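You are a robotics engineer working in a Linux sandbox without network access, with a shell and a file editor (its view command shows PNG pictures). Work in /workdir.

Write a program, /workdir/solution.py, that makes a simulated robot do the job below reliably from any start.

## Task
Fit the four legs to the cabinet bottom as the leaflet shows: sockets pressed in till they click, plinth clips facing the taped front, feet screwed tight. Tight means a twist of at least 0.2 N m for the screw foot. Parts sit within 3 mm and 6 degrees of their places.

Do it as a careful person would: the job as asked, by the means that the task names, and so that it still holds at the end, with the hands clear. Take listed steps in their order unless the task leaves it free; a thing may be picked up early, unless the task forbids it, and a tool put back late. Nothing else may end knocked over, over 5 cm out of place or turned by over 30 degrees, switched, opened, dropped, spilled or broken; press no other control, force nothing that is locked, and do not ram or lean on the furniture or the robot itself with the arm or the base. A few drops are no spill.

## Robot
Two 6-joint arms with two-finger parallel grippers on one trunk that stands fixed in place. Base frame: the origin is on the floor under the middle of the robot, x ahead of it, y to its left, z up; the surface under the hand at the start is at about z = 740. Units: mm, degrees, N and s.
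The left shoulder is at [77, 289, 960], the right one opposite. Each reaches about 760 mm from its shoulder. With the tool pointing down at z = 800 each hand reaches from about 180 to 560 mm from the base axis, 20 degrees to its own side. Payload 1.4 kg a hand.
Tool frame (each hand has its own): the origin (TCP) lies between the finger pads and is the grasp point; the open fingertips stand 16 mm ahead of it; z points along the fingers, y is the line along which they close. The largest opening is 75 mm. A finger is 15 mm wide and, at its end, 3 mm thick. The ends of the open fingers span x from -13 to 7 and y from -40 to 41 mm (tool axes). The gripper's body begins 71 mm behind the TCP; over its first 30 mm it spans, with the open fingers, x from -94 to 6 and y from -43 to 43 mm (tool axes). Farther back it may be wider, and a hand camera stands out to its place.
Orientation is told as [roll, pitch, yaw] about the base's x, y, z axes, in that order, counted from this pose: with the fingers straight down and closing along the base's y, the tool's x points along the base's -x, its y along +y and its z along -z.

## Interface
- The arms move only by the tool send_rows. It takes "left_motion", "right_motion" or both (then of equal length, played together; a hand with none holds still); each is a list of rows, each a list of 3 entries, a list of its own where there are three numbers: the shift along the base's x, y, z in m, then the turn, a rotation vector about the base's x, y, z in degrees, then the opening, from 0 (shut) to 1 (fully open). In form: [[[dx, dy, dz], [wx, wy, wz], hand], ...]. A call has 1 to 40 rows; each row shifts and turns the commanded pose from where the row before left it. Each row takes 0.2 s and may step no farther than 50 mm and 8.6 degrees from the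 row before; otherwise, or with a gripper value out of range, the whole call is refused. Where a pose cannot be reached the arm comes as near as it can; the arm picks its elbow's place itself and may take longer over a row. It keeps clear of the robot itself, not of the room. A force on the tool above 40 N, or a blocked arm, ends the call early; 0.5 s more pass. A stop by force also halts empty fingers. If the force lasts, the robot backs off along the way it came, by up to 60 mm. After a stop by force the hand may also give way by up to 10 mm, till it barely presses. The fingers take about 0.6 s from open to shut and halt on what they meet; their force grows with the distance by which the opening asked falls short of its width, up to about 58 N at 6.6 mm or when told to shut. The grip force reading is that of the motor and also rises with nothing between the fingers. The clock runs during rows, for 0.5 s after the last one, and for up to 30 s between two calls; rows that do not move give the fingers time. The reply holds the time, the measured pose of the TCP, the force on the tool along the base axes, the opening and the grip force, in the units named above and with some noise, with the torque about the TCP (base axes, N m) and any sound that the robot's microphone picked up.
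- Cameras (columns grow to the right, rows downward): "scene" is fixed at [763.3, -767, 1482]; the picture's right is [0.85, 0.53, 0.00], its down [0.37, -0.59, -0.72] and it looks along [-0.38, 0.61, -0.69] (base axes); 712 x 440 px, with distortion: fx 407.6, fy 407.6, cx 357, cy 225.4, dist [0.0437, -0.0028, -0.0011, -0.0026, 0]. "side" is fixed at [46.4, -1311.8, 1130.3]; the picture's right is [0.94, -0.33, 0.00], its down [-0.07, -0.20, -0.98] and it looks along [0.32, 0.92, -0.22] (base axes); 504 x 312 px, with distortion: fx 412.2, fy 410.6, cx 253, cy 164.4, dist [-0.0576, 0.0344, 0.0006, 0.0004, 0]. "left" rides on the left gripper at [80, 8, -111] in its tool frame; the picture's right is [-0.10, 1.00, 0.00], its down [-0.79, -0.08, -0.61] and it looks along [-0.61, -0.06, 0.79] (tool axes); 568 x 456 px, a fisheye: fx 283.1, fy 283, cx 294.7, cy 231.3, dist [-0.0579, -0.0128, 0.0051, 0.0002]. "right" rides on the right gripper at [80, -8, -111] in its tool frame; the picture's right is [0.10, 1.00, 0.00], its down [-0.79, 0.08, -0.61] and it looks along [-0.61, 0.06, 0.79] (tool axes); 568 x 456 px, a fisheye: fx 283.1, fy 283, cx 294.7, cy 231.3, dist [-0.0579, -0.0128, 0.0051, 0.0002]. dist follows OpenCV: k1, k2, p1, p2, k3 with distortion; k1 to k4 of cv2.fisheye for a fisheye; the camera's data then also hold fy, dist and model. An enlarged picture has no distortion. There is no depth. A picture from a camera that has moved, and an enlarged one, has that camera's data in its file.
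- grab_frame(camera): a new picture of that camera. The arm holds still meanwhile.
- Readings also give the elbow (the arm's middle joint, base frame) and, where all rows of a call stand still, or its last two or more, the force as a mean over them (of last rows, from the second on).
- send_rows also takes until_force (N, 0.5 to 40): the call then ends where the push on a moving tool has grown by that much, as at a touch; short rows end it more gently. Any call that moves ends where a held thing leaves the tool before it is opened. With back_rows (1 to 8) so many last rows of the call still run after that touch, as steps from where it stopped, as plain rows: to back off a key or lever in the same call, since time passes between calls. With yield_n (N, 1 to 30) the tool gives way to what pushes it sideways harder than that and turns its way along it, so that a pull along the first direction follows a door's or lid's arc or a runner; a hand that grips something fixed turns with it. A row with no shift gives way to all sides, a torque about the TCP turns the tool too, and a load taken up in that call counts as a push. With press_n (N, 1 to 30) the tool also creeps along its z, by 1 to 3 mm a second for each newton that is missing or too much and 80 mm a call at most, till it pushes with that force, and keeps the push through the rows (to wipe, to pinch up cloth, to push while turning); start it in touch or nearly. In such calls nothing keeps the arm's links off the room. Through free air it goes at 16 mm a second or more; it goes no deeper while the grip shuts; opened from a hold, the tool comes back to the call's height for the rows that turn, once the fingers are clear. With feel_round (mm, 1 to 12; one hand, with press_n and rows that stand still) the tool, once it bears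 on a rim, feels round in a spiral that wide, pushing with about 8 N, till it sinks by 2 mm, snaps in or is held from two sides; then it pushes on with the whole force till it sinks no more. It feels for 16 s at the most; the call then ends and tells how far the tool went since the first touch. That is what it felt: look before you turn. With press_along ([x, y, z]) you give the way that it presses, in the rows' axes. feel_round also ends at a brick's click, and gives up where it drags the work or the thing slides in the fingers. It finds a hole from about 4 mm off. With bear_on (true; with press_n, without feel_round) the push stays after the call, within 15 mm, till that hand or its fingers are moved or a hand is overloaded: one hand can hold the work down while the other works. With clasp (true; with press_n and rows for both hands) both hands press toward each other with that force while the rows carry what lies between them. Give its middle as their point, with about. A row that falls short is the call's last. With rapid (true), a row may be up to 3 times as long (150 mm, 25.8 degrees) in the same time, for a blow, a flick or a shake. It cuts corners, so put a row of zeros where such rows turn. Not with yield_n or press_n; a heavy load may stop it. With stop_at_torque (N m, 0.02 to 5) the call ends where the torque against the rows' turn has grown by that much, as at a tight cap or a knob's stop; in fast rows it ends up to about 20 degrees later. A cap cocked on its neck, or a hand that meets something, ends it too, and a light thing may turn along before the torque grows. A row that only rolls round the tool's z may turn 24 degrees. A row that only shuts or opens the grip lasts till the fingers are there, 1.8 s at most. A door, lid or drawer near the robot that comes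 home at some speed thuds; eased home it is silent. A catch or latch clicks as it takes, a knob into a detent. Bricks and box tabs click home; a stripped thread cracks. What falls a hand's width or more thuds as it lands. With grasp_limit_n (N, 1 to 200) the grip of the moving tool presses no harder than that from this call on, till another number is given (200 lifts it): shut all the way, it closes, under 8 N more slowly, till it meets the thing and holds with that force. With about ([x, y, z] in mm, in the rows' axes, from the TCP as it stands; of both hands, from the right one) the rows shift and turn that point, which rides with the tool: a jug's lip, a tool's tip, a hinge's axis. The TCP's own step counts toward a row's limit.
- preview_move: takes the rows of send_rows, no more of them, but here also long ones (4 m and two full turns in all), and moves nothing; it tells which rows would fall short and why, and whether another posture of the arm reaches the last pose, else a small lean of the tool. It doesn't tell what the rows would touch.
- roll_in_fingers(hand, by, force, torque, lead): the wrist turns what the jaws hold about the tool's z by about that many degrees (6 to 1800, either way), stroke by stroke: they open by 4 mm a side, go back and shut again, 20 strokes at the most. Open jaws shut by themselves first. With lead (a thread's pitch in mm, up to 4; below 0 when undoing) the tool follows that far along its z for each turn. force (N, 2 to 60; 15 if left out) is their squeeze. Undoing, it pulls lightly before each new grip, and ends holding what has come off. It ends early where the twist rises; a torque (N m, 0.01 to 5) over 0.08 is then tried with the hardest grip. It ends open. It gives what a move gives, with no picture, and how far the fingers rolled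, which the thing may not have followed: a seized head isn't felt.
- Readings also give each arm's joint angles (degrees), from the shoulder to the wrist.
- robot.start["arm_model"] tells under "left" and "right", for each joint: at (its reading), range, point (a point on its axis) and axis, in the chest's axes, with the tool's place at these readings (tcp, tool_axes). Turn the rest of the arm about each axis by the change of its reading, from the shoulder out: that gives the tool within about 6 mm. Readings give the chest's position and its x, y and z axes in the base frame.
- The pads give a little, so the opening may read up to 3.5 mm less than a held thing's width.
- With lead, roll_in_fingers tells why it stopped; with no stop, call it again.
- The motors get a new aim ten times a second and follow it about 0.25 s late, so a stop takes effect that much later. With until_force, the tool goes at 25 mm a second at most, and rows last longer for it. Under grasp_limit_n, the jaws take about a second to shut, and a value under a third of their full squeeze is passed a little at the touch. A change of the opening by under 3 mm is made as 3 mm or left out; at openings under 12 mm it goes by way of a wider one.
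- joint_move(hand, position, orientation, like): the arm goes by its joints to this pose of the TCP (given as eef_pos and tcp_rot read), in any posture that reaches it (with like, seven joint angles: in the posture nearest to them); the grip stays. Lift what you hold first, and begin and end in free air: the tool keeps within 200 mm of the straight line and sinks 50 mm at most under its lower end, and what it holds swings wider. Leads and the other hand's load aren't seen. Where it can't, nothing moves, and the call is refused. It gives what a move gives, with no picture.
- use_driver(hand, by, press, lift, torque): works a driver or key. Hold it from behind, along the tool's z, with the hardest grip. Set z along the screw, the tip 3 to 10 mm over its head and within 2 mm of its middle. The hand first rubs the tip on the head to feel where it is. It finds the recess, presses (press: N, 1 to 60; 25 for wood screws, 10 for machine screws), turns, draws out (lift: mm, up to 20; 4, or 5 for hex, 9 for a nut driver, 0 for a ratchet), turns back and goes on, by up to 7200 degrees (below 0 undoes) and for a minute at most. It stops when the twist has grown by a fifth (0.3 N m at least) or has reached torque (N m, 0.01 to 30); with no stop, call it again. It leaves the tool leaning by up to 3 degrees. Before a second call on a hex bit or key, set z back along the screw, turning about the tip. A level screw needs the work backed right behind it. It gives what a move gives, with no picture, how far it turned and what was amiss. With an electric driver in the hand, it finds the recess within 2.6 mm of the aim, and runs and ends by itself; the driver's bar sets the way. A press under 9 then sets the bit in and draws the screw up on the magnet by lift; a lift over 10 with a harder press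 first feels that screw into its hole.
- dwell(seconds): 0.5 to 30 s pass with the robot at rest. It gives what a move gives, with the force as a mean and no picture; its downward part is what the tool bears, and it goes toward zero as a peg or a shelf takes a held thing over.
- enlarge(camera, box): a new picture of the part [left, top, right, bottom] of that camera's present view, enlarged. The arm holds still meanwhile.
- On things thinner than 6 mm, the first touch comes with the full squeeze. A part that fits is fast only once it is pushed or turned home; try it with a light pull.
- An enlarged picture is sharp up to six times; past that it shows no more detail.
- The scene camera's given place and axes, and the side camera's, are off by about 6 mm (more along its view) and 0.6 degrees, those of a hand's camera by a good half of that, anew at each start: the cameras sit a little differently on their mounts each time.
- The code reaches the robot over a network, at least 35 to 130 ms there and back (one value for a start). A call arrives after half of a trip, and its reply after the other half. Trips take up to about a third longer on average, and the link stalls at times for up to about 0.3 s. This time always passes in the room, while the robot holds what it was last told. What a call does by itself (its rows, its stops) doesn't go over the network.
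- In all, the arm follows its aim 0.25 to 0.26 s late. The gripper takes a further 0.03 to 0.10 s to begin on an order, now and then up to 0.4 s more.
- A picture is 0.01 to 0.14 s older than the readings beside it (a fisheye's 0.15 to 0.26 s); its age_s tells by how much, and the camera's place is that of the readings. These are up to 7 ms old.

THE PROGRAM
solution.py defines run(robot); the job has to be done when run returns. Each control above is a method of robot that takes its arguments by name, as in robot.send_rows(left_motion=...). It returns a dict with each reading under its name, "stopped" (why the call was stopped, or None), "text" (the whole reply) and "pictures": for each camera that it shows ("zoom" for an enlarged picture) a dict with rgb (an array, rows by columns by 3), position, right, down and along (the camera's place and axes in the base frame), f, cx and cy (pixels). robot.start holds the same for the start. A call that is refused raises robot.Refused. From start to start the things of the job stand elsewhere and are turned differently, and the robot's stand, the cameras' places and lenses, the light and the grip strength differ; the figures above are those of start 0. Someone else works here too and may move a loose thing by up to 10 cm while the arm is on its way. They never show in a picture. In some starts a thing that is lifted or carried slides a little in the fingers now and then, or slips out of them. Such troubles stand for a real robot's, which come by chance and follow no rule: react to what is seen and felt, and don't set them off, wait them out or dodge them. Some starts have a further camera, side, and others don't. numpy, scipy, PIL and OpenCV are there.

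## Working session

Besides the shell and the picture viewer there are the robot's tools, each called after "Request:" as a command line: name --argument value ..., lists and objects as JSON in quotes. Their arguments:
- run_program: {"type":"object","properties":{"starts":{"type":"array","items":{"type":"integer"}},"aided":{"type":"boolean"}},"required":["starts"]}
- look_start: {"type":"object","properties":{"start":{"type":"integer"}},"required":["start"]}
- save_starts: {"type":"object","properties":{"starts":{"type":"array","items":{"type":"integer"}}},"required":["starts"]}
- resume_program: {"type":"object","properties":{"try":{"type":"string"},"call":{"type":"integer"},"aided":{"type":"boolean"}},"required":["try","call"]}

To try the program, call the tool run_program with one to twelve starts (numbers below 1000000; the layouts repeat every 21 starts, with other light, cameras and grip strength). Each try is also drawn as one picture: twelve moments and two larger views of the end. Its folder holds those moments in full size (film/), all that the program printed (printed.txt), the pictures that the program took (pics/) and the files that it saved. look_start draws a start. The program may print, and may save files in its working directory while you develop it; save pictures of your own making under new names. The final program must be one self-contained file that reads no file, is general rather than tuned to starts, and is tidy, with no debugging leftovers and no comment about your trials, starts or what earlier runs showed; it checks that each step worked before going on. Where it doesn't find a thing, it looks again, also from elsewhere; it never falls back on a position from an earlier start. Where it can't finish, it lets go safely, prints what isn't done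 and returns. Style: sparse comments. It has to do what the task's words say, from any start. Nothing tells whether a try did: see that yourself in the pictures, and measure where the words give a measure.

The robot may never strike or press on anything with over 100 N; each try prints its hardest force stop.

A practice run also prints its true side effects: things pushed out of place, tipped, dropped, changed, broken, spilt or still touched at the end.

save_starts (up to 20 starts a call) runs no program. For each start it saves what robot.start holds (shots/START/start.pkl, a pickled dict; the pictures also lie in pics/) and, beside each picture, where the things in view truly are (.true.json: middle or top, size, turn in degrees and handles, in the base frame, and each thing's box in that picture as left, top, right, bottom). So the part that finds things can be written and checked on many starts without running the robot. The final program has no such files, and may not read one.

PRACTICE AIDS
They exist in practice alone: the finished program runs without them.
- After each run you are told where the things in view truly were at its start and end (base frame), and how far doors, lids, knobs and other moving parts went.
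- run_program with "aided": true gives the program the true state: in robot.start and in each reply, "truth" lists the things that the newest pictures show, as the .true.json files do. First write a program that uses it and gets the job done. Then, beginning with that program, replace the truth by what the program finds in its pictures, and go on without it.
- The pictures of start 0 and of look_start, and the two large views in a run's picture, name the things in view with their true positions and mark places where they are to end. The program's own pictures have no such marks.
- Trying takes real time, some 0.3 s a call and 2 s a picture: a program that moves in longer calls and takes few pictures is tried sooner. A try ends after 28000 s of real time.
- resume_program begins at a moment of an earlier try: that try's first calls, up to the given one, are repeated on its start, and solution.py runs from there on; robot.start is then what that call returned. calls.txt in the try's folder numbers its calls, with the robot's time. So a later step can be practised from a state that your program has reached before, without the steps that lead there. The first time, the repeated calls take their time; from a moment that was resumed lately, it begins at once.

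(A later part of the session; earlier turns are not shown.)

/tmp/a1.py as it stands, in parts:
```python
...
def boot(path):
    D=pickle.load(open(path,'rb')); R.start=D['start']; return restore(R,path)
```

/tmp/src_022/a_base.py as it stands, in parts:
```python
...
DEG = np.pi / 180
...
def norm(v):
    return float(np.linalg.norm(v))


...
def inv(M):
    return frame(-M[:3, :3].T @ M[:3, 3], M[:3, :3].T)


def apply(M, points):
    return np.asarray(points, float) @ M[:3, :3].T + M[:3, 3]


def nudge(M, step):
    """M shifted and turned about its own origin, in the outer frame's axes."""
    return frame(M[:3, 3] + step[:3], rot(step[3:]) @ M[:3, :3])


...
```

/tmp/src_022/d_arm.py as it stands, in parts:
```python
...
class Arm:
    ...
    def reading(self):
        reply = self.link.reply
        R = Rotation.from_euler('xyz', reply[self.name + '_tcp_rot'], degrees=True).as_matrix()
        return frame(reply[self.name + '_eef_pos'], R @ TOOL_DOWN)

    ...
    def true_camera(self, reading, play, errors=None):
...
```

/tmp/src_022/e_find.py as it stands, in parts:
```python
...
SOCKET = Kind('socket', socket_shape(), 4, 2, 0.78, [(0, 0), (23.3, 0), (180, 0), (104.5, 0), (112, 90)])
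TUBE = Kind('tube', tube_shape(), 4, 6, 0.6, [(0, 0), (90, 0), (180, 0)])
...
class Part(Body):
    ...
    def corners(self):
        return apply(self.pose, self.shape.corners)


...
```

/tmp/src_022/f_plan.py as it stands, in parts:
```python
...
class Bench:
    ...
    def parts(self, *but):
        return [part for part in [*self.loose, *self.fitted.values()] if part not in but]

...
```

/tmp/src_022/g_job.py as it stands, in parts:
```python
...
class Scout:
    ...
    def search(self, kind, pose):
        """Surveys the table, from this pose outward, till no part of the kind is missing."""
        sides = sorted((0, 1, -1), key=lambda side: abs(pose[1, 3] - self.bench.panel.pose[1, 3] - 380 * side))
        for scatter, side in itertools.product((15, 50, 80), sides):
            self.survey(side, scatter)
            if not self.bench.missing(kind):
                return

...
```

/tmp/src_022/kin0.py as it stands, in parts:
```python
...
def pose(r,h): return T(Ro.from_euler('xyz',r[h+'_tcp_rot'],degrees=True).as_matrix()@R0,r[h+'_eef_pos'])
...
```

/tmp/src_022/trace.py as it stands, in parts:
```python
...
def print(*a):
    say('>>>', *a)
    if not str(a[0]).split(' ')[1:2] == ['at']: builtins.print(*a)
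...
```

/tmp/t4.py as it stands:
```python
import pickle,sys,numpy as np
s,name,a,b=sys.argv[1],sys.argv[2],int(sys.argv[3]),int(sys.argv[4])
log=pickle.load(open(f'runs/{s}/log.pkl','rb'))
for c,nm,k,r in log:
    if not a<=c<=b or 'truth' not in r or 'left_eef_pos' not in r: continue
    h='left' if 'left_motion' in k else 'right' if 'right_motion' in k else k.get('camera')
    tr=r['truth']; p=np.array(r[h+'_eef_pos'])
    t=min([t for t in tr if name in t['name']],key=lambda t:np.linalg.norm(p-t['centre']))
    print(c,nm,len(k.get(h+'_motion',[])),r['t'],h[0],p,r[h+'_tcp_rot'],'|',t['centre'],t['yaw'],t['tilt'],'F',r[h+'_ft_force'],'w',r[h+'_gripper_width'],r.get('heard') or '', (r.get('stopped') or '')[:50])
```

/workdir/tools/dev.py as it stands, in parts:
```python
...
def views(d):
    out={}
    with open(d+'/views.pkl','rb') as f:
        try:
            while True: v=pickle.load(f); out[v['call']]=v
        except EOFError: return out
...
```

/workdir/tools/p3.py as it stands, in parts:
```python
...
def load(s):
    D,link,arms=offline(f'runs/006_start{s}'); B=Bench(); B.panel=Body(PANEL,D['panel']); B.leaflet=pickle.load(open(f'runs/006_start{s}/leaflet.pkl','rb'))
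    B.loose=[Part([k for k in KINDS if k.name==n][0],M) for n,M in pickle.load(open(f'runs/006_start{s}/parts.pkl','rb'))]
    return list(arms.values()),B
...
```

```bash
cd /workdir && cat /tmp/a1.py; cat tools/dev.py | head -80; cat > /tmp/e1.py <<'E'
exec(open('/tmp/a1.py').read())
job=boot('runs/022_start21/state0173.pkl')
log={c:(n,k,r) for c,n,k,r in pickle.load(open('runs/022_start21/log.pkl','rb'))}
V={v['call']:v for v in views('runs/022_start21')} if False else None
arm=job.arms[0]
job.link.reply=log[192][2]; M0=arm.pose()
P=Part(TUBE, np.eye(4))
import itertools
vs=[]
f=open('runs/022_start21/views.pkl','rb')
while True:
    try: vs.append(pickle.load(f))
    except EOFError: break
v=[v for v in vs if v['call']==195][0]
held=v['camera']@v['load'][1]
print(held.round(2))
job.link.reply=log[193][2]
R=arm.reading()
socks=[p for p in job.bench.parts() if p.kind is SOCKET]
for row in log[194][1]['left_motion']:
    R=nudge(R,np.r_[np.array(row[0])*1000,np.array(row[1])*DEG])
    T_=arm.true_camera(R,arm.play)@inv(arm.camera)
    pts=apply(T_@held,TUBE.shape.corners)
    low=pts[pts[:,2].argmin()]
    print(T_[:3,3].round(),low.round(), [round(float(np.linalg.norm(pts[:,None]-s.corners()[None],axis=2).min())) for s in socks])
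E
python3 /tmp/e1.py
```

```text
exec(open('/workdir/tools/dev.py').read())
src=open('src/trace.py').read()
exec(src[src.index('def show'):src.index('def forces')]); exec(src[src.index('def restore'):src.index('def traced')]); T={}
class R: pass
def boot(path):
    D=pickle.load(open(path,'rb')); R.start=D['start']; return restore(R,path)
import sys,glob,json,pickle,time
sys.path.insert(0,'/workdir/tools')
from mont import mont
for _f in sorted(glob.glob('/workdir/src/[a-z]_*.py')): exec(compile(open(_f).read(),_f,'exec'))
np.set_printoptions(precision=2,suppress=True,linewidth=200)
def loadpic(f):
    p=json.load(open(f[:-4]+'.json')); p['rgb']=cv2.imread(f)[:,:,::-1].copy(); return p
def overlay(view,bodies,others=(),scale=1,gamma=0.7,crop=None):
    im=(255*(view.raw[:,:,::-1]/255.)**gamma).astype(np.uint8)
    im=cv2.resize(im,None,fx=scale,fy=scale,interpolation=cv2.INTER_CUBIC); alluv=[]
    for b in bodies:
        e=Edges(view,b,[o for o in list(bodies)+list(others) if o not in view.riders],1)
        if e.count:
            alluv.append(e.uv)
            for u,o in zip(e.uv,e.outer):
                x,y=np.rint((u+.5)*scale-.5).astype(int); im[max(y,0):y+2,max(x,0):x+2]=(0,255,0) if o else (255,0,255)
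    if crop and alluv:
        u=np.vstack(alluv)*scale; c=(u.min(0)+u.max(0))/2; r=max((u.max(0)-u.min(0)).max()*.6,30)
        im=cv2.warpAffine(im,np.array([[crop/2/r,0,crop/2-c[0]*crop/2/r],[0,crop/2/r,crop/2-c[1]*crop/2/r]]),(crop,crop),flags=cv2.INTER_LINEAR)
    return im
def truth(s):
    th={}
    for f in glob.glob(f'/workdir/shots/{s%21}/pics/*.true.json'):
        for t in json.load(open(f))['things']: th[(t['name'],tuple(t['centre']))]=t
    return list(th.values())
class Fake:
    def __init__(self,start): self.start=start
def offline(run):
    D=pickle.load(open(run+'/log.pkl','rb')); D.update(pickle.load(open(run+'/cal.pkl','rb'))); link=Link(Fake(D['start'])); arms={h:Arm(link,h) for h in HANDS}
    for h,a in arms.items():
        for k,v in D['arms'][h].items(): setattr(a,k,v)
    return D,link,arms
def thick(t,arm,w=75):
    p=dict(rgb=t['raw'],f=t['focal'][0],fy=t['focal'][1],cx=t['centre'][0],cy=t['centre'][1],model=t['model'],dist=t['dist'])
    back=inv(arm.camera)
    v=View(p,t['pose'],arm.gain,[Body(FINGERS[s],back@frame((0,s*w/2,0))) for s in(-1,1)]+[Body(PALM,back)]); v.reading,v.play=t['reading'],t['play']; return v
def truepanel(s):
    t=[t for t in truth(s) if 'panel' in t['name']][0]; return level(*t['centre'][:2],758,t['turn']*DEG if 'turn' in t else t['yaw']*DEG)
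def views(d):
    out={}
    with open(d+'/views.pkl','rb') as f:
        try:
            while True: v=pickle.load(f); out[v['call']]=v
        except EOFError: return out
KN={k.name:k for k in KINDS}
def unpack(v):
    """(view, bench, load)"""
    f,c,m,d=v['cam']; back=inv(v['camera']); load=v['load'] and Part(KN[v['load'][0]],v['load'][1])
    V=View(dict(rgb=cv2.imdecode(v['png'],1),f=f[0],fy=f[1],cx=c[0],cy=c[1],model=m,dist=d),v['pose'],v['gain'],[Body(FINGERS[s],back@frame((0,s*v['width']/2,0))) for s in(-1,1)]+[Body(PALM,back)]+([load] if load else []))
    b=v['bench']; B=Bench(); B.panel=Body(PANEL,b['panel']); B.leaflet=b['leaflet']; B.loose=[Part(KN[k],M) for k,M in b['loose']]
    for k,l,M,h in b['fitted']: p=B.fitted[KN[k],l]=Part(KN[k],M); p.home=h
    return V,B,load
def show(d): return np.round(np.r_[d[:3], d[3:] / DEG], 1)
[[-0.49 -0.08 -0.87 53.42]
 [-0.16  0.99  0.   -0.  ]
 [ 0.86  0.14 -0.5  34.05]
 [ 0.    0.    0.    1.  ]]
[410.  39. 820.] [384.  10. 800.] [99, 131, 65, 51]
[410.  40. 843.] [384.  11. 824.] [112, 142, 77, 64]
[409.  40. 855.] [384.  11. 836.] [117, 148, 85, 72]
[409.  39. 857.] [384.  11. 837.] [119, 149, 87, 72]
[407.  40. 857.] [364.  -2. 833.] [120, 151, 88, 70]
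[405.  41. 854.] [362.   3. 825.] [121, 151, 88, 66]
[403.  43. 851.] [361.   8. 817.] [121, 152, 85, 64]
[401.  46. 848.] [362.  14. 809.] [121, 153, 83, 63]
[400.  49. 846.] [363.  21. 801.] [122, 153, 80, 65]
[399.  52. 845.] [366.  28. 795.] [123, 155, 72, 68]
[398.  57. 844.] [369.  36. 791.] [125, 157, 64, 73]
[396.  62. 845.] [371.  44. 787.] [128, 160, 57, 79]
[395.  69. 846.] [375.  54. 786.] [132, 165, 49, 86]
[392.  77. 849.] [378.  66. 786.] [136, 171, 39, 95]
[388.  86. 853.] [381.  79. 789.] [138, 178, 27, 107]
[383.  98. 858.] [383.  94. 793.] [141, 189, 16, 122]
[376. 113. 864.] [383. 113. 799.] [144, 204, 16, 140]
[368. 127. 868.] [381. 130. 804.] [150, 221, 20, 158]
[363. 136. 866.] [378. 141. 802.] [155, 231, 17, 167]
[363. 136. 866.] [378. 141. 802.] [155, 231, 17, 167]
[363. 136. 866.] [378. 141. 802.] [155, 231, 17, 167]
```

```bash
cd /workdir && python3 /tmp/t4.py 022_start23 socket 80 95 | cut -c1-170; echo; python3 /tmp/t4.py 022_start37 socket 110 128 | cut -c1-170;  grep -h ' sink' runs/022_start*/dev.txt | awk '{print $4, $(NF-6), $(NF-5), $(NF-4)}' | head -0; cat > /tmp/t5.py <<'E'
import re,glob,collections
D=collections.defaultdict(list); C=collections.defaultdict(list)
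for f in sorted(glob.glob('runs/022_start*/dev.txt')):
    kind=None
    for l in open(f):
        m=re.search(r'== (\w+)',l)
        if m: kind=m[1]
        m=re.search(r' load (\w+) \[.*?\] ([\d.]+)',l)
        if m: D[kind].append(float(m[2]))
        m=re.search(r' sink (\w+) .* calls (\d+)',l)
        if m: C[kind].append(m[1][0]+m[2])
for k in D: print(k,sorted(D[k])[:14], collections.Counter(C[k]))
E
python3 /tmp/t5.py
```

```text
80 send_rows 18 163.1 l [606.7 139.3 806.2] [-2.0, -29.6, -34.4] | [610.0, 141.0, 790.0] 173.0 1 F [-10.8, 2.0, -0.1] w 37.2  
82 send_rows 3 164.6 l [612.4 136.  798.4] [-1.2, -30.8, -35.2] | [616.0, 137.0, 781.0] 173.0 0 F [-2.3, 0.6, -0.1] w 37.2  
83 send_rows 3 165.8 l [612.3 135.7 796.9] [-1.2, -30.7, -35.2] | [616.0, 137.0, 780.0] 173.0 0 F [-2.8, 0.7, -0.3] w 37.2  
84 send_rows 5 167.4 l [616.7 134.2 793.6] [-0.6, -32.1, -35.6] | [621.0, 136.0, 777.0] 173.0 2 F [2.5, 0.2, 3.4] w 37.2  
85 send_rows 4 168.8 l [615.2 134.8 790.8] [-0.2, -31.5, -36.0] | [620.0, 135.0, 777.0] 173.0 2 F [-0.6, 0.9, 7.5] w 37.2  
86 send_rows 34 176.2 l [618.8 118.2 790.4] [0.1, -33.6, -38.0] | [625.0, 115.0, 777.0] 170.0 4 F [-5.1, -0.2, 8.3] w 37.2  
87 send_rows 9 178.7 l [615.  137.1 816.3] [-0.8, -31.3, -35.2] | [618.0, 136.0, 799.0] 173.0 1 F [-1.1, 0.3, -1.6] w 37.2  
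88 send_rows 3 179.9 l [608.1 139.3 808.9] [-1.3, -30.2, -34.8] | [611.0, 138.0, 791.0] 173.0 0 F [2.6, -0.4, -1.7] w 37.2  
90 send_rows 4 181.8 l [614.1 135.7 797.8] [-1.2, -31.3, -35.3] | [618.0, 136.0, 781.0] 173.0 1 F [-2.7, 0.5, 0.2] w 37.2  
91 send_rows 3 182.9 l [612.2 136.4 798.5] [-1.2, -31.1, -35.3] | [615.0, 136.0, 781.0] 173.0 1 F [3.3, -0.3, -1.0] w 37.2  
92 send_rows 6 184.8 l [611.8 135.3 792. ] [-1.3, -30.8, -35.0] | [615.0, 137.0, 776.0] 173.0 0 F [0.0, 0.6, 3.6] w 37.2  
93 send_rows 4 186.2 l [610.3 136.1 786. ] [-1.0, -29.9, -35.1] | [615.0, 137.0, 772.0] 173.0 0 F [-9.1, 2.4, 9.0] w 37.2  
94 send_rows 12 189.2 l [611.3 135.6 782.9] [-0.8, -30.2, -35.2] | [615.0, 137.0, 767.0] 173.0 0 F [0.2, -0.2, 2.6] w 37.2 snap 
95 send_rows 11 192.2 l [611.4 137.2 832.9] [-0.8, -30.1, -35.2] | [615.0, 137.0, 767.0] 173.0 0 F [0.5, -1.0, -1.6] w 56.1  

110 send_rows 18 225.6 l [ 383.5 -122.1  817.5] [-5.2, -25.1, 12.0] | [393.0, -106.0, 795.0] -82.0 0 F [-0.4, 0.1, 0.1] w 37.3  
112 send_rows 4 227.4 l [ 382.4 -122.5  803.3] [-5.5, -25.3, 12.7] | [392.0, -106.0, 781.0] -82.0 0 F [-1.1, 0.1, 0.5] w 37.3  
113 send_rows 3 228.5 l [ 383.9 -123.9  800.1] [-5.6, -25.2, 13.1] | [393.0, -108.0, 777.0] -81.0 0 F [0.7, -1.1, -0.5] w 37.3  
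114 send_rows 3 229.7 l [ 383.2 -123.   805.8] [-5.6, -25.2, 13.1] | [393.0, -107.0, 783.0] -81.0 0 F [2.0, -2.6, -0.7] w 37.3  
115 send_rows 3 230.9 l [ 382.9 -122.9  802.9] [-5.5, -25.4, 13.0] | [392.0, -107.0, 780.0] -81.0 0 F [0.8, 1.3, -0.9] w 37.3  
116 send_rows 5 232.5 l [ 383.1 -121.4  798.8] [-5.4, -25.0, 12.7] | [391.0, -107.0, 777.0] -82.0 0 F [-0.8, -0.8, 2.6] w 37.3  
117 send_rows 4 233.8 l [ 381.  -121.5  796.3] [-5.1, -24.3, 12.3] | [391.0, -107.0, 777.0] -82.0 0 F [0.5, -0.5, 8.2] w 37.3  
118 send_rows 34 241.2 l [ 384.1 -131.6  797.1] [-7.9, -24.3, 13.1] | [395.0, -118.0, 777.0] -82.0 3 F [2.3, -2.9, 7.5] w 37.3  
119 send_rows 7 243.2 l [ 383.2 -123.5  821.9] [-5.8, -25.1, 12.8] | [392.0, -108.0, 799.0] -82.0 0 F [0.1, -0.2, -1.8] w 37.3  
120 send_rows 3 244.4 l [ 385.  -123.3  821. ] [-5.7, -25.1, 13.3] | [393.0, -108.0, 798.0] -81.0 0 F [5.7, -8.3, -0.1] w 37.3  
122 send_rows 4 246.1 l [ 380.8 -121.2  799.5] [-5.0, -25.3, 12.4] | [390.0, -105.0, 777.0] -82.0 1 F [0.7, 0.6, -0.4] w 37.3  
123 send_rows 3 247.3 l [ 384.6 -123.6  804.4] [-5.8, -25.7, 12.7] | [394.0, -108.0, 781.0] -82.0 1 F [-2.6, 5.3, -1.0] w 37.3  
124 send_rows 3 248.5 l [ 385.3 -121.5  805.3] [-5.8, -25.7, 12.9] | [393.0, -107.0, 782.0] -82.0 1 F [1.0, -0.9, -0.4] w 37.3  
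125 send_rows 6 250.4 l [ 384.1 -121.6  797. ] [-5.6, -24.9, 12.8] | [393.0, -107.0, 775.0] -82.0 0 F [-6.2, 9.6, 2.3] w 37.3  
126 send_rows 4 251.7 l [ 382.7 -120.7  791.6] [-5.3, -24.3, 12.7] | [393.0, -107.0, 772.0] -82.0 0 F [-4.8, 6.3, 8.7] w 37.3  
127 send_rows 12 254.7 l [ 384.2 -121.6  788.5] [-5.7, -24.5, 12.9] | [393.0, -107.0, 767.0] -82.0 0 F [-2.4, 0.6, 1.9] w 37.3 snap 
128 send_rows 11 257.7 l [ 384.9 -120.4  839.2] [-5.6, -24.3, 12.8] | [393.0, -107.0, 767.0] -82.0 0 F [-1.3, 0.1, -0.3] w 56.2  
socket [0.57, 0.59, 0.62, 0.64, 0.64, 0.67, 0.71, 0.71, 0.73, 0.74, 0.74, 0.75, 0.75, 0.76] Counter({'T2': 45, 'T3': 3, 'F3': 2, 'T1': 2})
tube [0.31, 0.38, 0.41, 0.44, 0.44, 0.54, 0.59, 0.62, 0.67, 0.67, 0.68, 0.68, 0.68, 0.69] Counter({'T1': 35, 'T2': 14})
clip [0.68, 0.72, 0.73, 0.74, 0.76, 0.77, 0.78, 0.79, 0.81, 0.81, 0.84, 0.86, 0.87, 0.9] Counter({'T1': 44, 'T2': 3, 'T3': 1})
foot [0.77, 0.77, 0.78, 0.78, 0.79, 0.79, 0.8, 0.81, 0.81, 0.81, 0.81, 0.81, 0.81, 0.82] Counter({'T1': 47, 'T3': 1})
```

```bash
cd /workdir && awk '$1>=118 && $1<=140' runs/022_start31/dev.txt | cut -c1-250; echo; awk '$1>=106 && $1<=126' runs/022_start32/dev.txt | cut -c1-250; echo;  awk '($1>=90 && $1<=110) || ($1>=150 && $1<=200) || ($1>=362 && $1<=385)' runs/022_start35/dev.txt | cut -c1-220
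```

```text
 118  236  sink True [-0.  -0.6 15.4 -0.3 -0.2 -0.1] -> [-2.   1.1  3.6  0.4  0.7 -0.2] calls 2 F[ 0.8 -2.5  9.4] T-0.02 w37.1
 119  239    ! None snap
 119  239  press True (89.7 -104.9 -0.3 y179.9 l0.8) F[-1.  3.  2.] T0.01 w37.1
 119  239  release (89.7 -104.9 -0.3 y179.9 l0.8) F[-1.  3.  2.] T0.01 w37.1
 121  242  fitted True [-0.4  1.9  1.5  0.1 -0.1  0. ] 0.92 TRUE d[-28.3  33.4  -1. ] y-84.0 t0
 121  242 == socket (-92, -104) real 766
 121  242  choose (562.3 250.3 761.9 y95.2 l0.3) l(559 250 785 h5 t15 r0 room66) w38 cpu 0.0
 123  248  loose [-8.1 -2.7 -0.   1.5  4.4 -0.6] 0.30 TRUE d[-57.9  29.7  -1.4] y-85.0 t3
 123  248 >>> socket at (-92, -104): it is not where it was.
 133  264 survey (1, 15) c(360 328 l0) c(368 233 l1) t(668 -289 l90) t(431 -326 l0) f(365 -358 l0) f(424 -483 l1) f(499 -357 l0) f(562 -461 l0) t(305 -259 l0) t(659 -394 l0) s(522 245 l4)
 133  264  choose (522.8 244.9 760.8 y95.0 l3.7) l(518 245 783 h5 t14 r-0 room101) w38 cpu 0.0
 135  269  loose [ 0.3  0.2  0.8  0.2 -0.1 -0.1] 0.92 TRUE d[-25.6  32.   -1.1] y-85.0 t3
 135  269  choose (523.1 245.1 761.6 y94.8 l3.7) l(519 245 784 h5 t14 r0 room101) w38 cpu 0.0
 136  272  reach True [-1.2  0.8 -0.1  0.3 -0.   0. ]
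 137  273  squeeze True F[-0.7  0.3  0.9] T-0.04 w37.2
 138  275  dest (True, True, '(347.3 29.7 758.0 y96.0 l0.0)', 'l(343 29 780 h6 t10 r-0 room109)') cpu 0.0
 140  279  load False [-0.2 -0.1  0.2  0.2  0.6 -0.3] 0.94 TRUE d[-27.2  34.4  -0.5] y-84.0 t1
 140  279  seat [ 0.8  1.4  0.3  0.   0.  -0.1] 0.92 [ 0.7  1.3  0.3 -0.  -0.  -0.1]

 106  209    ! None snap
 106  209  press True (92.9 100.7 0.2 y179.5 l0.3) F[ 2.6 -1.6  1.9] T0.02 w37.2
 106  209  release (92.9 100.7 0.2 y179.5 l0.3) F[ 2.6 -1.6  1.9] T0.02 w37.2
 108  212  fitted True [-2.  -0.4  1.9 -0.1 -0.4 -0.1] 0.96 TRUE d[-6.7 19.9 -1.4] y-93.0 t0
 108  212 == socket (-92, -104) real 656
 108  212  choose (481.1 295.0 760.1 y22.3 l0.4) l(479 293 782 h52 t5 r-0 room90) w38 cpu 0.1
 110  218  loose [-1.4 -6.6  4.7  0.6 -1.5 -0.6] 0.25 TRUE d[-54.4  -3.3  -6.3] y26.0 t23
 110  218 >>> socket at (-92, -104): it is not where it was.
 120  233 survey (1, 15) c(406 402 l0) s(597 300 l1) c(388 303 l1) t(544 -269 l0) f(471 -326 l1) f(575 -429 l73) f(385 -328 l0) f(472 -484 l1) t(387 -204 l0) t(455 -248 l0) t(666 -163 l1) s(451 275 l23)
 120  233  choose (597.5 299.8 760.4 y87.6 l0.5) l(595 300 783 h-2 t15 r0 room37) w38 cpu 0.1
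 122  243  loose [-0.8  0.5  1.2 -0.3 -0.1  0.1] 0.95 TRUE d[-26.6  18.8  -0.1] y-89.0 t0
 122  243  choose (596.7 300.3 761.6 y87.8 l0.3) l(594 300 784 h-2 t15 r0 room38) w38 cpu 0.0
 125  248  reach True [-0.2 -0.3  0.9  0.2  0.3  0.3]
 126  250  squeeze True F[-4.5 -0.5  1.8] T0.02 w37.2

  90  189    ! None snap
  90  189  press True (-95.5 -101.3 -0.1 y-0.8 l1.2) F[ 2.  -2.5  2.7] T-0.02 w37.0
  90  189  release (-95.5 -101.3 -0.1 y-0.8 l1.2) F[ 2.  -2.5  2.7] T-0.02 w37.0
  92  192  fitted True [-2.1 -3.8  2.  -0.9  0.  -0.5] 0.91 TRUE d[-17.1  26.2  -1.5] y-89.0 t1
  92  192 == socket (92, -104) real 619
  92  192  choose (399.5 304.5 758.8 y92.0 l0.5) l(398 307 781 h-58 t10 r0 room99) w38 cpu 0.1
  94  197  loose [ 7.3 -0.9 -0.8  9.5 -6.3 -1.9] 0.20 TRUE d[19.2 26.9  2.6] y-88.0 t3
  94  197 >>> socket at (92, -104): it is not where it was.
 104  214 survey (1, 15) c(301 410 l1) s(495 401 l0) s(408 388 l0) t(361 -282 l0) f(401 -403 l0) f(266 -289 l1) f(436 -302 l0) f(484 -401 l1) t(306 -222 l0) t(516 -179 l0) t(562 -347 l1) s(440 303 l4)
 104  214  choose (439.7 302.9 758.7 y92.2 l3.6) l(438 303 781 h2 t11 r0 room116) w38 cpu 0.1
 106  222  loose [-1.3  0.3  2.  -0.1 -0.4 -0.1] 0.90 TRUE d[-13.9  25.8  -0.1] y-88.0 t3
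 106  222  choose (438.4 303.2 760.6 y92.1 l3.2) l(437 303 783 h2 t12 r0 room116) w38 cpu 0.0
 109  227  reach True [-1.6 -1.5 -1.8  0.   0.4 -0.2]
 110  229  squeeze True F[-0.1  0.4  2.4] T-0.01 w37.0
 150  295    ! None snap
 150  295  press True (-93.8 108.0 -0.6 y-0.8 l0.3) F[-1.9  1.8  1.4] T0.01 w37.0
 150  295  release (-93.8 108.0 -0.6 y-0.8 l0.3) F[-1.9  1.8  1.4] T0.01 w37.0
 152  298  fitted True [-3.  -1.4  0.9 -0.   0.2 -0.6] 0.93 TRUE d[-16.3  27.8  -0.4] y-89.0 t0
 152  298 == socket (92, 104) real 918
 152  298  choose (407.9 388.1 758.2 y4.9 l0.5) l(408 385 780 h95 t0 r-0 room90) w38 cpu 0.0
 154  305  loose [-2.6  0.5  4.1 -0.3  0.2 -0. ] 0.88 TRUE d[-12.3  27.4  -0.8] y5.0 t0
 154  305  choose (405.3 388.6 762.3 y4.9 l0.2) l(406 386 784 h95 t0 r-0 room91) w38 cpu 0.0
 157  310  reach True [-0.3  0.1 -0.8  0.3  0.2  0.4]
 158  311  squeeze True F[ 0.   0.9 -0.6] T0.00 w37.0
 159  313  dest (True, True, '(293.2 108.5 758.0 y-88.1 l0.0)', 'l(290 108 778 h2 t-0 r-0 room87)') cpu 0.0
 161  317  load False [-0.1 -0.2  1.  -0.3  1.1  0.2] 0.94 TRUE d[-15.1  26.8   1.3] y-89.0 t1
 161  317  seat [-1.8 -0.1 -0.4  0.   0.  -0.8] 0.87 [-3.  -1.5 -0.2  0.  -0.1 -0.8]
 164  321  sink True [ 0.3 -0.5 13.3  0.2 -0.4 -0. ] -> [ 0.3 -0.3  7.  -0.3 -0.2  0.1] calls 1 F[-1.4 -0.6  2.7] T0.01 w37.0
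 167  329  press False (94.4 107.4 -2.9 y179.1 l0.3) F[ 2.5 -1.6 22.9] T-0.07 w37.0
 167  329  release (94.4 107.4 -2.9 y179.1 l0.3) F[ 2.5 -1.6 22.9] T-0.07 w37.0
 168  332    ! None snap
 169  332  fitted True [ 0.5  3.2 -5.8 -2.  -0.8 -2.2] 0.62 TRUE d[-15.6  32.9   6.3] y-91.0 t1
 169  332  choose (293.7 111.8 752.2 y-90.3 l2.2) r(291 108 779 h60 t36 r-2 room137) w38 cpu 0.0
 172  341  loose [-1.   5.1  6.2  0.9  0.6 -0.1] 0.93 TRUE d[-14.6  27.9   0. ] y-91.0 t1
 172  341  choose (292.6 116.9 758.5 y-90.4 l1.2) l(291 120 780 h-60 t1 r-0 room85) w38 cpu 0.0
 175  352  loose [ 0.6 -0.1  0.1  0.3  0.  -0.1] 0.84 TRUE d[-15.2  28.1  -0.1] y-91.0 t1
 175  352  choose (293.2 116.8 758.6 y-90.5 l0.9) l(292 120 780 h-61 t1 r-0 room86) w38 cpu 0.0
 177  355  reach True [-0.5  0.6  0.1  0.2 -0.3 -0.2]
 178  357  squeeze True F[-0.2  0.5  1.8] T0.02 w37.4
 179  359  dest (True, True, '(293.2 108.5 758.0 y-88.1 l0.0)', 'l(291 111 779 h-58 t-0 r-0 room90)') cpu 0.0
 180  361    ! None pop
 181  361  load False [ 0.2 -0.5  0.8  0.5 -0.1 -0.3] 0.94 TRUE d[-14.6  28.4   1.3] y-89.0 t1
 181  361  seat False 0.76 [-8.   0.8  0.5 -0.1  0.1 -0.6]
 183  364 panel [-7.3  0.2  0.   0.   0.  -0.7] 0.95
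 183  364 >>> socket at (92, 104): the seat does not show where it was.
 183  364  dest (True, True, '(287.0 110.0 758.0 y-88.8 l0.0)', 'l(286 113 780 h-59 t-0 r1 room87)') cpu 0.0
 185  367  load False [ 0.   0.   0.1 -0.2  0.4  0. ] 0.92 TRUE d[-14.5  28.1   1.1] y-89.0 t0
 185  367  seat [-0.8  0.4  0.5  0.   0.  -0. ] 0.71 [-0.9  0.4  0.4 -0.1  0.1 -0. ]
 190  373  sink True [ 0.3 -0.3 14.1 -0.2  0.3  0.7] -> [ 1.  -0.6  6.3  0.2 -0.2 -0.1] calls 1 F[-0.5 -0.5  4.3] T0.00 w37.4
 192  379    ! None snap
 192  379  press True (92.1 105.0 -0.8 y179.7 l0.4) F[ 1.4 -0.6  1.6] T0.11 w37.4
 192  379  release (92.1 105.0 -0.8 y179.7 l0.4) F[ 1.4 -0.6  1.6] T0.11 w37.4
 194  383  fitted True [-0.3  0.2  0.5  0.2 -0.3 -0.1] 0.81 TRUE d[-14.7  27.8   0. ] y-89.0 t0
 194  383 == tube (-92, -104) real 1155
 194  383  choose (515.7 -178.6 749.8 y7.9 l0.1) r(513 -179 811 h8 t25 r-0 room117) w32 cpu 0.4
 197  392  loose [-0.2  0.7  0.4  0.1 -0.5  0.4] 0.95 TRUE d[-17.1  25.9  -1.2] y128.0 t0
 197  392  choose (515.4 -177.8 750.2 y8.3 l0.4) r(512 -178 811 h8 t25 r-0 room119) w32 cpu 0.1
 200  397  reach True [ 0.6  0.5  1.6  0.2 -0.  -0.1]
 362  786    turn 1 [-0.  -1.2] F[-2.1  0.8  2.5] T0.36 w55.9
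 363  787    turn 1 [ 0.1 -0.5] F[0.8 0.  3.7] T0.55 w55.9
 364  788    turn 1 [-0.2 -0.3] F[-1.6 -2.2  1.8] T0.67 w55.9
 364  788  release None F[-1.6 -2.2  1.8] T0.67 w55.9
 365  791  tight True 0.2
 366  791  fitted True [-1.9  0.   2.2 -0.3  0.1  3.5] 0.91 TRUE d[-14.9  26.5  -2.2] y-58.0 t0
 366  791 == foot (92, -104) real 2440
 366  791  choose (266.5 -288.8 747.4 y19.3 l0.6) l(265 -287 787 h-71 t35 r1 room44) w57 cpu 0.5
 369  802  loose [-1.4  0.9  3.   0.   0.7  0.4] 0.59 TRUE d[-17.1  26.9  -1.4] y-107.0 t0
 369  802  choose (265.0 -287.9 750.4 y19.7 l0.1) l(264 -286 790 h-70 t35 r-0 room44) w57 cpu 0.2
 371  805  reach False [ 0.6 -0.8 17.5  0.1 -0.   0.1]
 371  805  release None F[-0.6 -0.7  0.4] T-0.02 w75.1
 372  808 >>> foot at (92, -104): the grasp missed.
 372  808  choose (265.0 -287.9 750.4 y19.7 l0.1) l(265 -286 789 h-100 t40 r-0 room47) w57 cpu 0.3
 374  811  loose [ 2.4 -0.1 -0.3  0.1 -0.2 -1.3] 0.65 TRUE d[-19.4  27.   -1.1] y-107.0 t0
 374  811  choose (267.4 -288.0 750.1 y18.3 l0.2) l(268 -286 789 h-102 t40 r0 room45) w57 cpu 0.1
 376  815  reach True [ 0.6  1.2  0.5  0.1 -0.4 -0. ]
 377  816  squeeze True F[-0.5  2.1  0.6] T-0.03 w56.2
 378  818  dest (True, True, '(495.0 114.3 840.0 y121.2 l0.0)', 'l(491 114 879 h1 t40 r0 room115)') cpu 0.0
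 380  822  load False [-1.2  0.7  1.8 -0.2 -0.4  1. ] 0.83 TRUE d[-14.8  25.8  -0.7] y-5.0 t1
 380  822  seat [-1.5  0.6  0.9  0.   0.   0. ] 0.87 [-1.7  0.6  0.9  0.   0.1  0. ]
```

```bash
cd /workdir && python3 /tmp/t4.py 022_start35 socket 161 170 | cut -c1-200; python3 - <<'E'
import pickle,numpy as np
log=pickle.load(open('/workdir/runs/022_start35/log.pkl','rb'))
for c,n,k,r in log:
    if 164<=c<=168:
        print(c,[t['centre']+[t['yaw']] for t in r['truth'] if 'panel' in t['name']], r['left_joint angles'])
        print(np.array([np.r_[np.array(a[0])*1000,a[1],a[2]] for a in k['left_motion']]).round(1))
E
python3 /tmp/t4.py 022_start35 foot 367 377 | cut -c1-200
```

```text
162 send_rows 4 318.6 l [268.1 127.4 794.3] [-4.3, -2.7, -0.6] | [276.0, 137.0, 780.0] -89.0 1 F [-1.5, 0.7, 1.0] w 37.0  
163 send_rows 3 319.7 l [268.5 125.6 795.1] [-4.3, -3.2, -0.7] | [276.0, 136.0, 780.0] -89.0 1 F [1.4, -0.2, -0.7] w 37.0  
164 send_rows 5 321.3 l [269.2 126.6 788.9] [-4.9, -2.9, -0.5] | [276.0, 135.0, 775.0] -89.0 1 F [-1.4, -0.6, 2.7] w 37.0  
165 send_rows 12 324.3 l [269.  127.6 785.5] [-5.2, -2.8, -0.5] | [277.0, 135.0, 771.0] -89.0 2 F [1.0, -0.9, -1.6] w 37.0  
166 send_rows 12 327.2 l [268.6 127.3 782.4] [-5.3, -2.8, -0.6] | [277.0, 135.0, 768.0] -89.0 2 F [-1.4, -0.1, -0.1] w 37.0  
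167 send_rows 12 328.6 l [266.9 128.6 779.3] [-4.9, -2.7, -0.7] | [277.0, 135.0, 768.0] -89.0 2 F [2.5, -1.6, 22.9] w 37.0  
168 send_rows 11 331.6 l [256.9 146.6 804.5] [-1.1, -2.0, -0.9] | [278.0, 145.0, 767.0] -91.0 1 F [-0.3, -2.1, -1.7] w 56.2 snap 
170 send_rows 17 335.7 l [248.4 523.5 987.3] [3.2, -8.4, 32.4] | [392.0, 366.0, 750.0] -88.0 0 F [0.7, -0.8, -0.9] w 56.2  
164 [[382.0, 44.0, 749.0, 91.0]] [33.1, 19.4, 0.0, 129.4, 26.1, 87.4, 32.6]
[[-1.6  1.2 -5.2 -0.1  0.9 -0.   0. ]
 [ 0.1  0.4 -2.5 -0.1  0.2 -0.1  0. ]
 [ 0.1  0.3 -2.6 -0.1  0.1  0.   0. ]
 [ 0.1  0.3 -2.6 -0.1  0.1  0.   0. ]
 [ 0.   0.   0.   0.   0.   0.   0. ]]
165 [[383.0, 45.0, 749.0, 91.0]] [32.8, 19.8, 0.0, 130.0, 25.0, 87.1, 32.3]
[[-3.8  5.9 -5.6  1.4  0.5 -0.   0. ]
 [-3.9  6.  -5.4  1.4  0.5 -0.1  0. ]
 [-4.1  6.  -5.2  1.4  0.5 -0.1  0. ]
 [-4.2  6.1 -4.9  1.4  0.5 -0.1  0. ]
 [ 0.   0.   0.   0.   0.   0.   0. ]
 [ 0.   0.   0.   0.   0.   0.   0. ]
 [ 0.   0.   0.   0.   0.   0.   0. ]
 [ 4.9 -7.1  6.8 -1.7 -0.7  0.1  0. ]
 [ 4.7 -7.   7.2 -1.7 -0.6  0.1  0. ]
 [ 4.5 -6.9  7.5 -1.7 -0.6  0.1  0. ]
 [ 0.   0.   0.   0.   0.   0.   0. ]
 [ 0.   0.   0.   0.   0.   0.   0. ]]
166 [[382.0, 45.0, 749.0, 91.0]] [32.8, 20.3, 0.0, 130.2, 24.3, 87.0, 32.2]
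[[-4.5  7.1 -8.2  1.7  0.6 -0.1  0. ]
 [-4.7  7.2 -7.9  1.7  0.6 -0.1  0. ]
 [-4.9  7.4 -7.5  1.7  0.7 -0.1  0. ]
 [-5.2  7.5 -7.1  1.7  0.7 -0.1  0. ]
 [ 0.   0.   0.   0.   0.   0.   0. ]
 [ 0.   0.   0.   0.   0.   0.   0. ]
 [ 0.   0.   0.   0.   0.   0.   0. ]
 [ 6.6 -9.6  8.5 -2.3 -0.8  0.2  0. ]
 [ 6.4 -9.4  9.1 -2.3 -0.8  0.1  0. ]
 [ 6.  -9.1  9.7 -2.3 -0.8  0.1  0. ]
 [ 0.   0.   0.   0.   0.   0.   0. ]
 [ 0.   0.   0.   0.   0.   0.   0. ]]
167 [[382.0, 45.0, 749.0, 91.0]] [33.0, 20.8, 0.0, 130.6, 23.7, 87.3, 32.2]
[[ -5.5   8.2  -9.5   2.1   0.7  -0.1   0. ]
 [ -5.8   8.4  -9.    2.1   0.7  -0.2   0. ]
 [ -6.1   8.6  -8.5   2.1   0.7  -0.2   0. ]
 [ -6.3   8.8  -8.    2.1   0.8  -0.2   0. ]
 [  0.    0.    0.    0.    0.    0.    0. ]
 [  0.    0.    0.    0.    0.    0.    0. ]
 [  0.    0.    0.    0.    0.    0.    0. ]
 [  8.2 -11.7   9.8  -2.8  -1.    0.3   0. ]
 [  7.7 -11.4  10.6  -2.8  -1.    0.2   0. ]
 [  7.3 -11.1  11.5  -2.8  -1.    0.1   0. ]
 [  0.    0.    0.    0.    0.    0.    0. ]
 [  0.    0.    0.    0.    0.    0.    0. ]]
168 [[381.0, 51.0, 749.0, 89.0]] [32.7, 15.1, 0.0, 130.6, 32.1, 90.1, 31.8]
[[ 1.7 -2.7  2.5 -0.4 -0.6  0.   0. ]
 [ 0.   0.   0.   0.   0.   0.   0. ]
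 [ 0.   0.   0.   0.   0.   0.   0.7]
 [ 0.   0.   0.   0.   0.   0.   0.7]
 [ 1.8  0.2 12.  -0.1 -0.3 -0.   0.7]
 [ 0.3  0.8  9.9  0.1 -0.1 -0.   0.7]
 [ 0.2  0.6  9.9  0.1 -0.1  0.   0.7]
 [ 0.1  0.4 10.   0.  -0.   0.   0.7]
 [ 0.1  0.4 10.   0.  -0.   0.   0.7]
 [ 0.   0.   0.   0.   0.   0.   0.7]
 [ 0.   0.   0.   0.   0.   0.   0.7]]
367 send_rows 15 795.4 r [ 250.1 -445.7  982.9] [-1.4, -6.2, -33.8] | [382.0, -376.0, 771.0] 164.0 0 F [1.3, -1.4, 0.5] w 74.7  
368 send_rows 31 802.2 l [ 232.6 -266.7  848.9] [-1.1, -39.6, -72.3] | [248.0, -261.0, 771.0] -107.0 0 F [0.3, 0.7, 0.8] w 75.1  
370 send_rows 2 803.5 l [ 234.2 -272.2  853.9] [-2.8, -39.7, -71.7] | [248.0, -261.0, 771.0] -107.0 0 F [0.0, 0.5, -1.2] w 75.1  
371 send_rows 7 804.9 l [ 232.5 -274.1  827. ] [-2.3, -39.6, -71.7] | [248.0, -261.0, 771.0] -107.0 0 F [-0.6, -0.7, 0.4] w 75.1  
372 send_rows 12 807.9 l [ 235.7 -273.6  894.4] [-2.1, -39.4, -71.7] | [248.0, -261.0, 771.0] -107.0 0 F [0.4, 0.1, -1.8] w 75.1  
373 send_rows 13 811.4 l [ 233.3 -270.3  853.8] [1.3, -45.2, -104.0] | [248.0, -261.0, 771.0] -107.0 0 F [0.4, -0.5, 0.6] w 75.1  
375 send_rows 3 812.9 l [ 238.6 -271.9  856.7] [2.3, -45.6, -105.8] | [248.0, -261.0, 771.0] -107.0 0 F [-1.4, 4.2, 0.4] w 75.1  
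376 send_rows 7 814.8 l [ 236.9 -271.9  810.7] [3.0, -45.1, -106.5] | [248.0, -261.0, 771.0] -107.0 0 F [0.1, 0.0, 0.9] w 75.1  
377 send_rows 2 816.0 l [ 237.  -272.   810.2] [2.6, -45.0, -106.3] | [250.0, -262.0, 771.0] -107.0 1 F [-0.5, 2.1, 0.6] w 56.2  
```

```bash
cd /workdir && grep -E '^ *(166|167|168|371)\b' runs/022_start35/calls.txt | cut -c1-600; python3 - <<'E'
import pickle,numpy as np,glob
log=pickle.load(open('/workdir/runs/022_start35/log.pkl','rb'))
for c,n,k,r in log:
    if c in(167,371): print({a:b for a,b in r.items() if a!='truth'})
# calls that ended early without a stop
for d in sorted(glob.glob('/workdir/runs/022_start*')+glob.glob('/workdir/runs/018_start*')):
    log=pickle.load(open(d+'/log.pkl','rb')); t=0
    for c,n,k,r in log:
        if n=='send_rows' and r:
            h='left' if 'left_motion' in k else 'right'
            rows=len(k[h+'_motion'])
            if r['t']-t<rows*0.2+0.35 and not r['stopped']: print(d[-11:],c,rows,round(r['t']-t,1),h,r[h+'_eef_pos'],r[h+'_tcp_rot'],r[h+'_joint angles'],r[h+'_ft_force'])
        t=r.get('t',t)
E
```

```text
166 327.2 s send_rows
167 328.6 s send_rows
168 331.6 s send_rows
371 804.9 s send_rows
{'stopped': None, 't': 328.6, 'left_eef_pos': [266.9, 128.6, 779.3], 'left_tcp_rot': [-4.9, -2.7, -0.7], 'left_ft_force': [2.5, -1.6, 22.9], 'left_ft_torque': [0.38, 0.34, -0.07], 'left_gripper_width': 37.0, 'left_grip_force': 58.2, 'left_joint angles': [33.0, 20.8, 0.0, 130.6, 23.7, 87.3, 32.2], 'left_elbow': [155.1, 238.1, 1207.1], 'left hand out of reach, approached as far as the arm can': "row 4 (row 4: the arm would meet the robot's body; short by 9.0 mm and 2.0 degrees)", 'right_eef_pos': [248.8, -441.6, 983.0], 'right_tcp_rot': [-0.5, -6.2, -33.3], 'right_ft_force': [0.7, -0.1, -0.1], 'right_ft_torque':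 [-0.01, 0.06, -0.02], 'right_gripper_width': 75.1, 'right_grip_force': 0.0, 'right_joint angles': [-36.2, -4.1, 0.0, 107.1, 70.8, 90.2, -2.9], 'right_elbow': [60.9, -301.0, 1222.9], "left joints allow a turn about the tool's z of": [110.0, 0.0], 'chest position': [-0.1, 0.1, 960.0], 'chest axes': [[1.0, 0.0, 0.0001], [0.0, 1.0, 0.0002], [-0.0001, -0.0002, 1.0]]}
{'stopped': None, 't': 804.9, 'left_eef_pos': [232.5, -274.1, 827.0], 'left_tcp_rot': [-2.3, -39.6, -71.7], 'left_ft_force': [-0.6, -0.7, 0.4], 'left_ft_torque': [0.04, -0.02, -0.02], 'left_gripper_width': 75.1, 'left_grip_force': 0.1, 'left_joint angles': [72.8, 55.4, 0.0, 64.3, 20.5, 88.4, 0.8], 'left_elbow': [130.0, 72.9, 1110.1], 'left hand out of reach, approached as far as the arm can': "row 4 (row 4: the arm would meet the robot's body; short by 8.0 mm and 0.0 degrees)", 'right_eef_pos': [249.7, -445.9, 983.0], 'right_tcp_rot': [-1.4, -6.2, -34.0], 'right_ft_force': [1.6, 0.1, 0.9], 'right_ft_torque': [-0.06, -0.02, 0.02], 'right_gripper_width': 74.7, 'right_grip_force': 0.0, 'right_joint angles': [-36.3, -3.4, 0.0, 106.4, 70.7, 91.2, -2.3], 'right_elbow': [63.8, -303.0, 1224.0], "left joints allow a turn about the tool's z of": [0.0, -10.0], 'chest position': [-0.0, 0.2, 960.0], 'chest axes': [[1.0, 0.0, 0.0], [0.0, 1.0, 0.0], [0.0, 0.0, 1.0]]}
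018_start21 464 30 2.4 left [552.5, 95.3, 900.5] [3.5, -46.9, 46.9] [32.4, 70.0, 0.0, 17.7, 86.0, 136.7, 78.2] [-0.9, 1.3, 0.4]
022_start31 512 30 5.9 right [278.3, -62.9, 873.7] [-9.5, 35.1, 121.1] [69.1, 32.3, 0.0, 102.4, 60.6, 123.3, -50.4] [-0.3, -0.8, 1.2]
022_start35 134 12 1.0 left [266.4, -61.8, 790.9] [-4.3, -5.8, -0.8] [56.3, 41.0, 0.0, 92.6, 39.6, 92.3, 55.1] [-1.2, -0.7, 12.9]
022_start35 135 12 0.8 left [265.2, -62.8, 791.2] [-4.3, -5.8, -1.0] [56.5, 41.0, 0.0, 92.6, 39.6, 92.3, 55.1] [0.3, -0.4, 11.3]
022_start35 136 12 0.7 left [265.2, -62.8, 791.2] [-4.3, -5.8, -1.0] [56.5, 41.0, 0.0, 92.6, 39.6, 92.3, 55.1] [0.9, 0.4, 11.6]
022_start35 167 12 1.4 left [266.9, 128.6, 779.3] [-4.9, -2.7, -0.7] [33.0, 20.8, 0.0, 130.6, 23.7, 87.3, 32.2] [2.5, -1.6, 22.9]
022_start35 371 7 1.4 left [232.5, -274.1, 827.0] [-2.3, -39.6, -71.7] [72.8, 55.4, 0.0, 64.3, 20.5, 88.4, 0.8] [-0.6, -0.7, 0.4]
```

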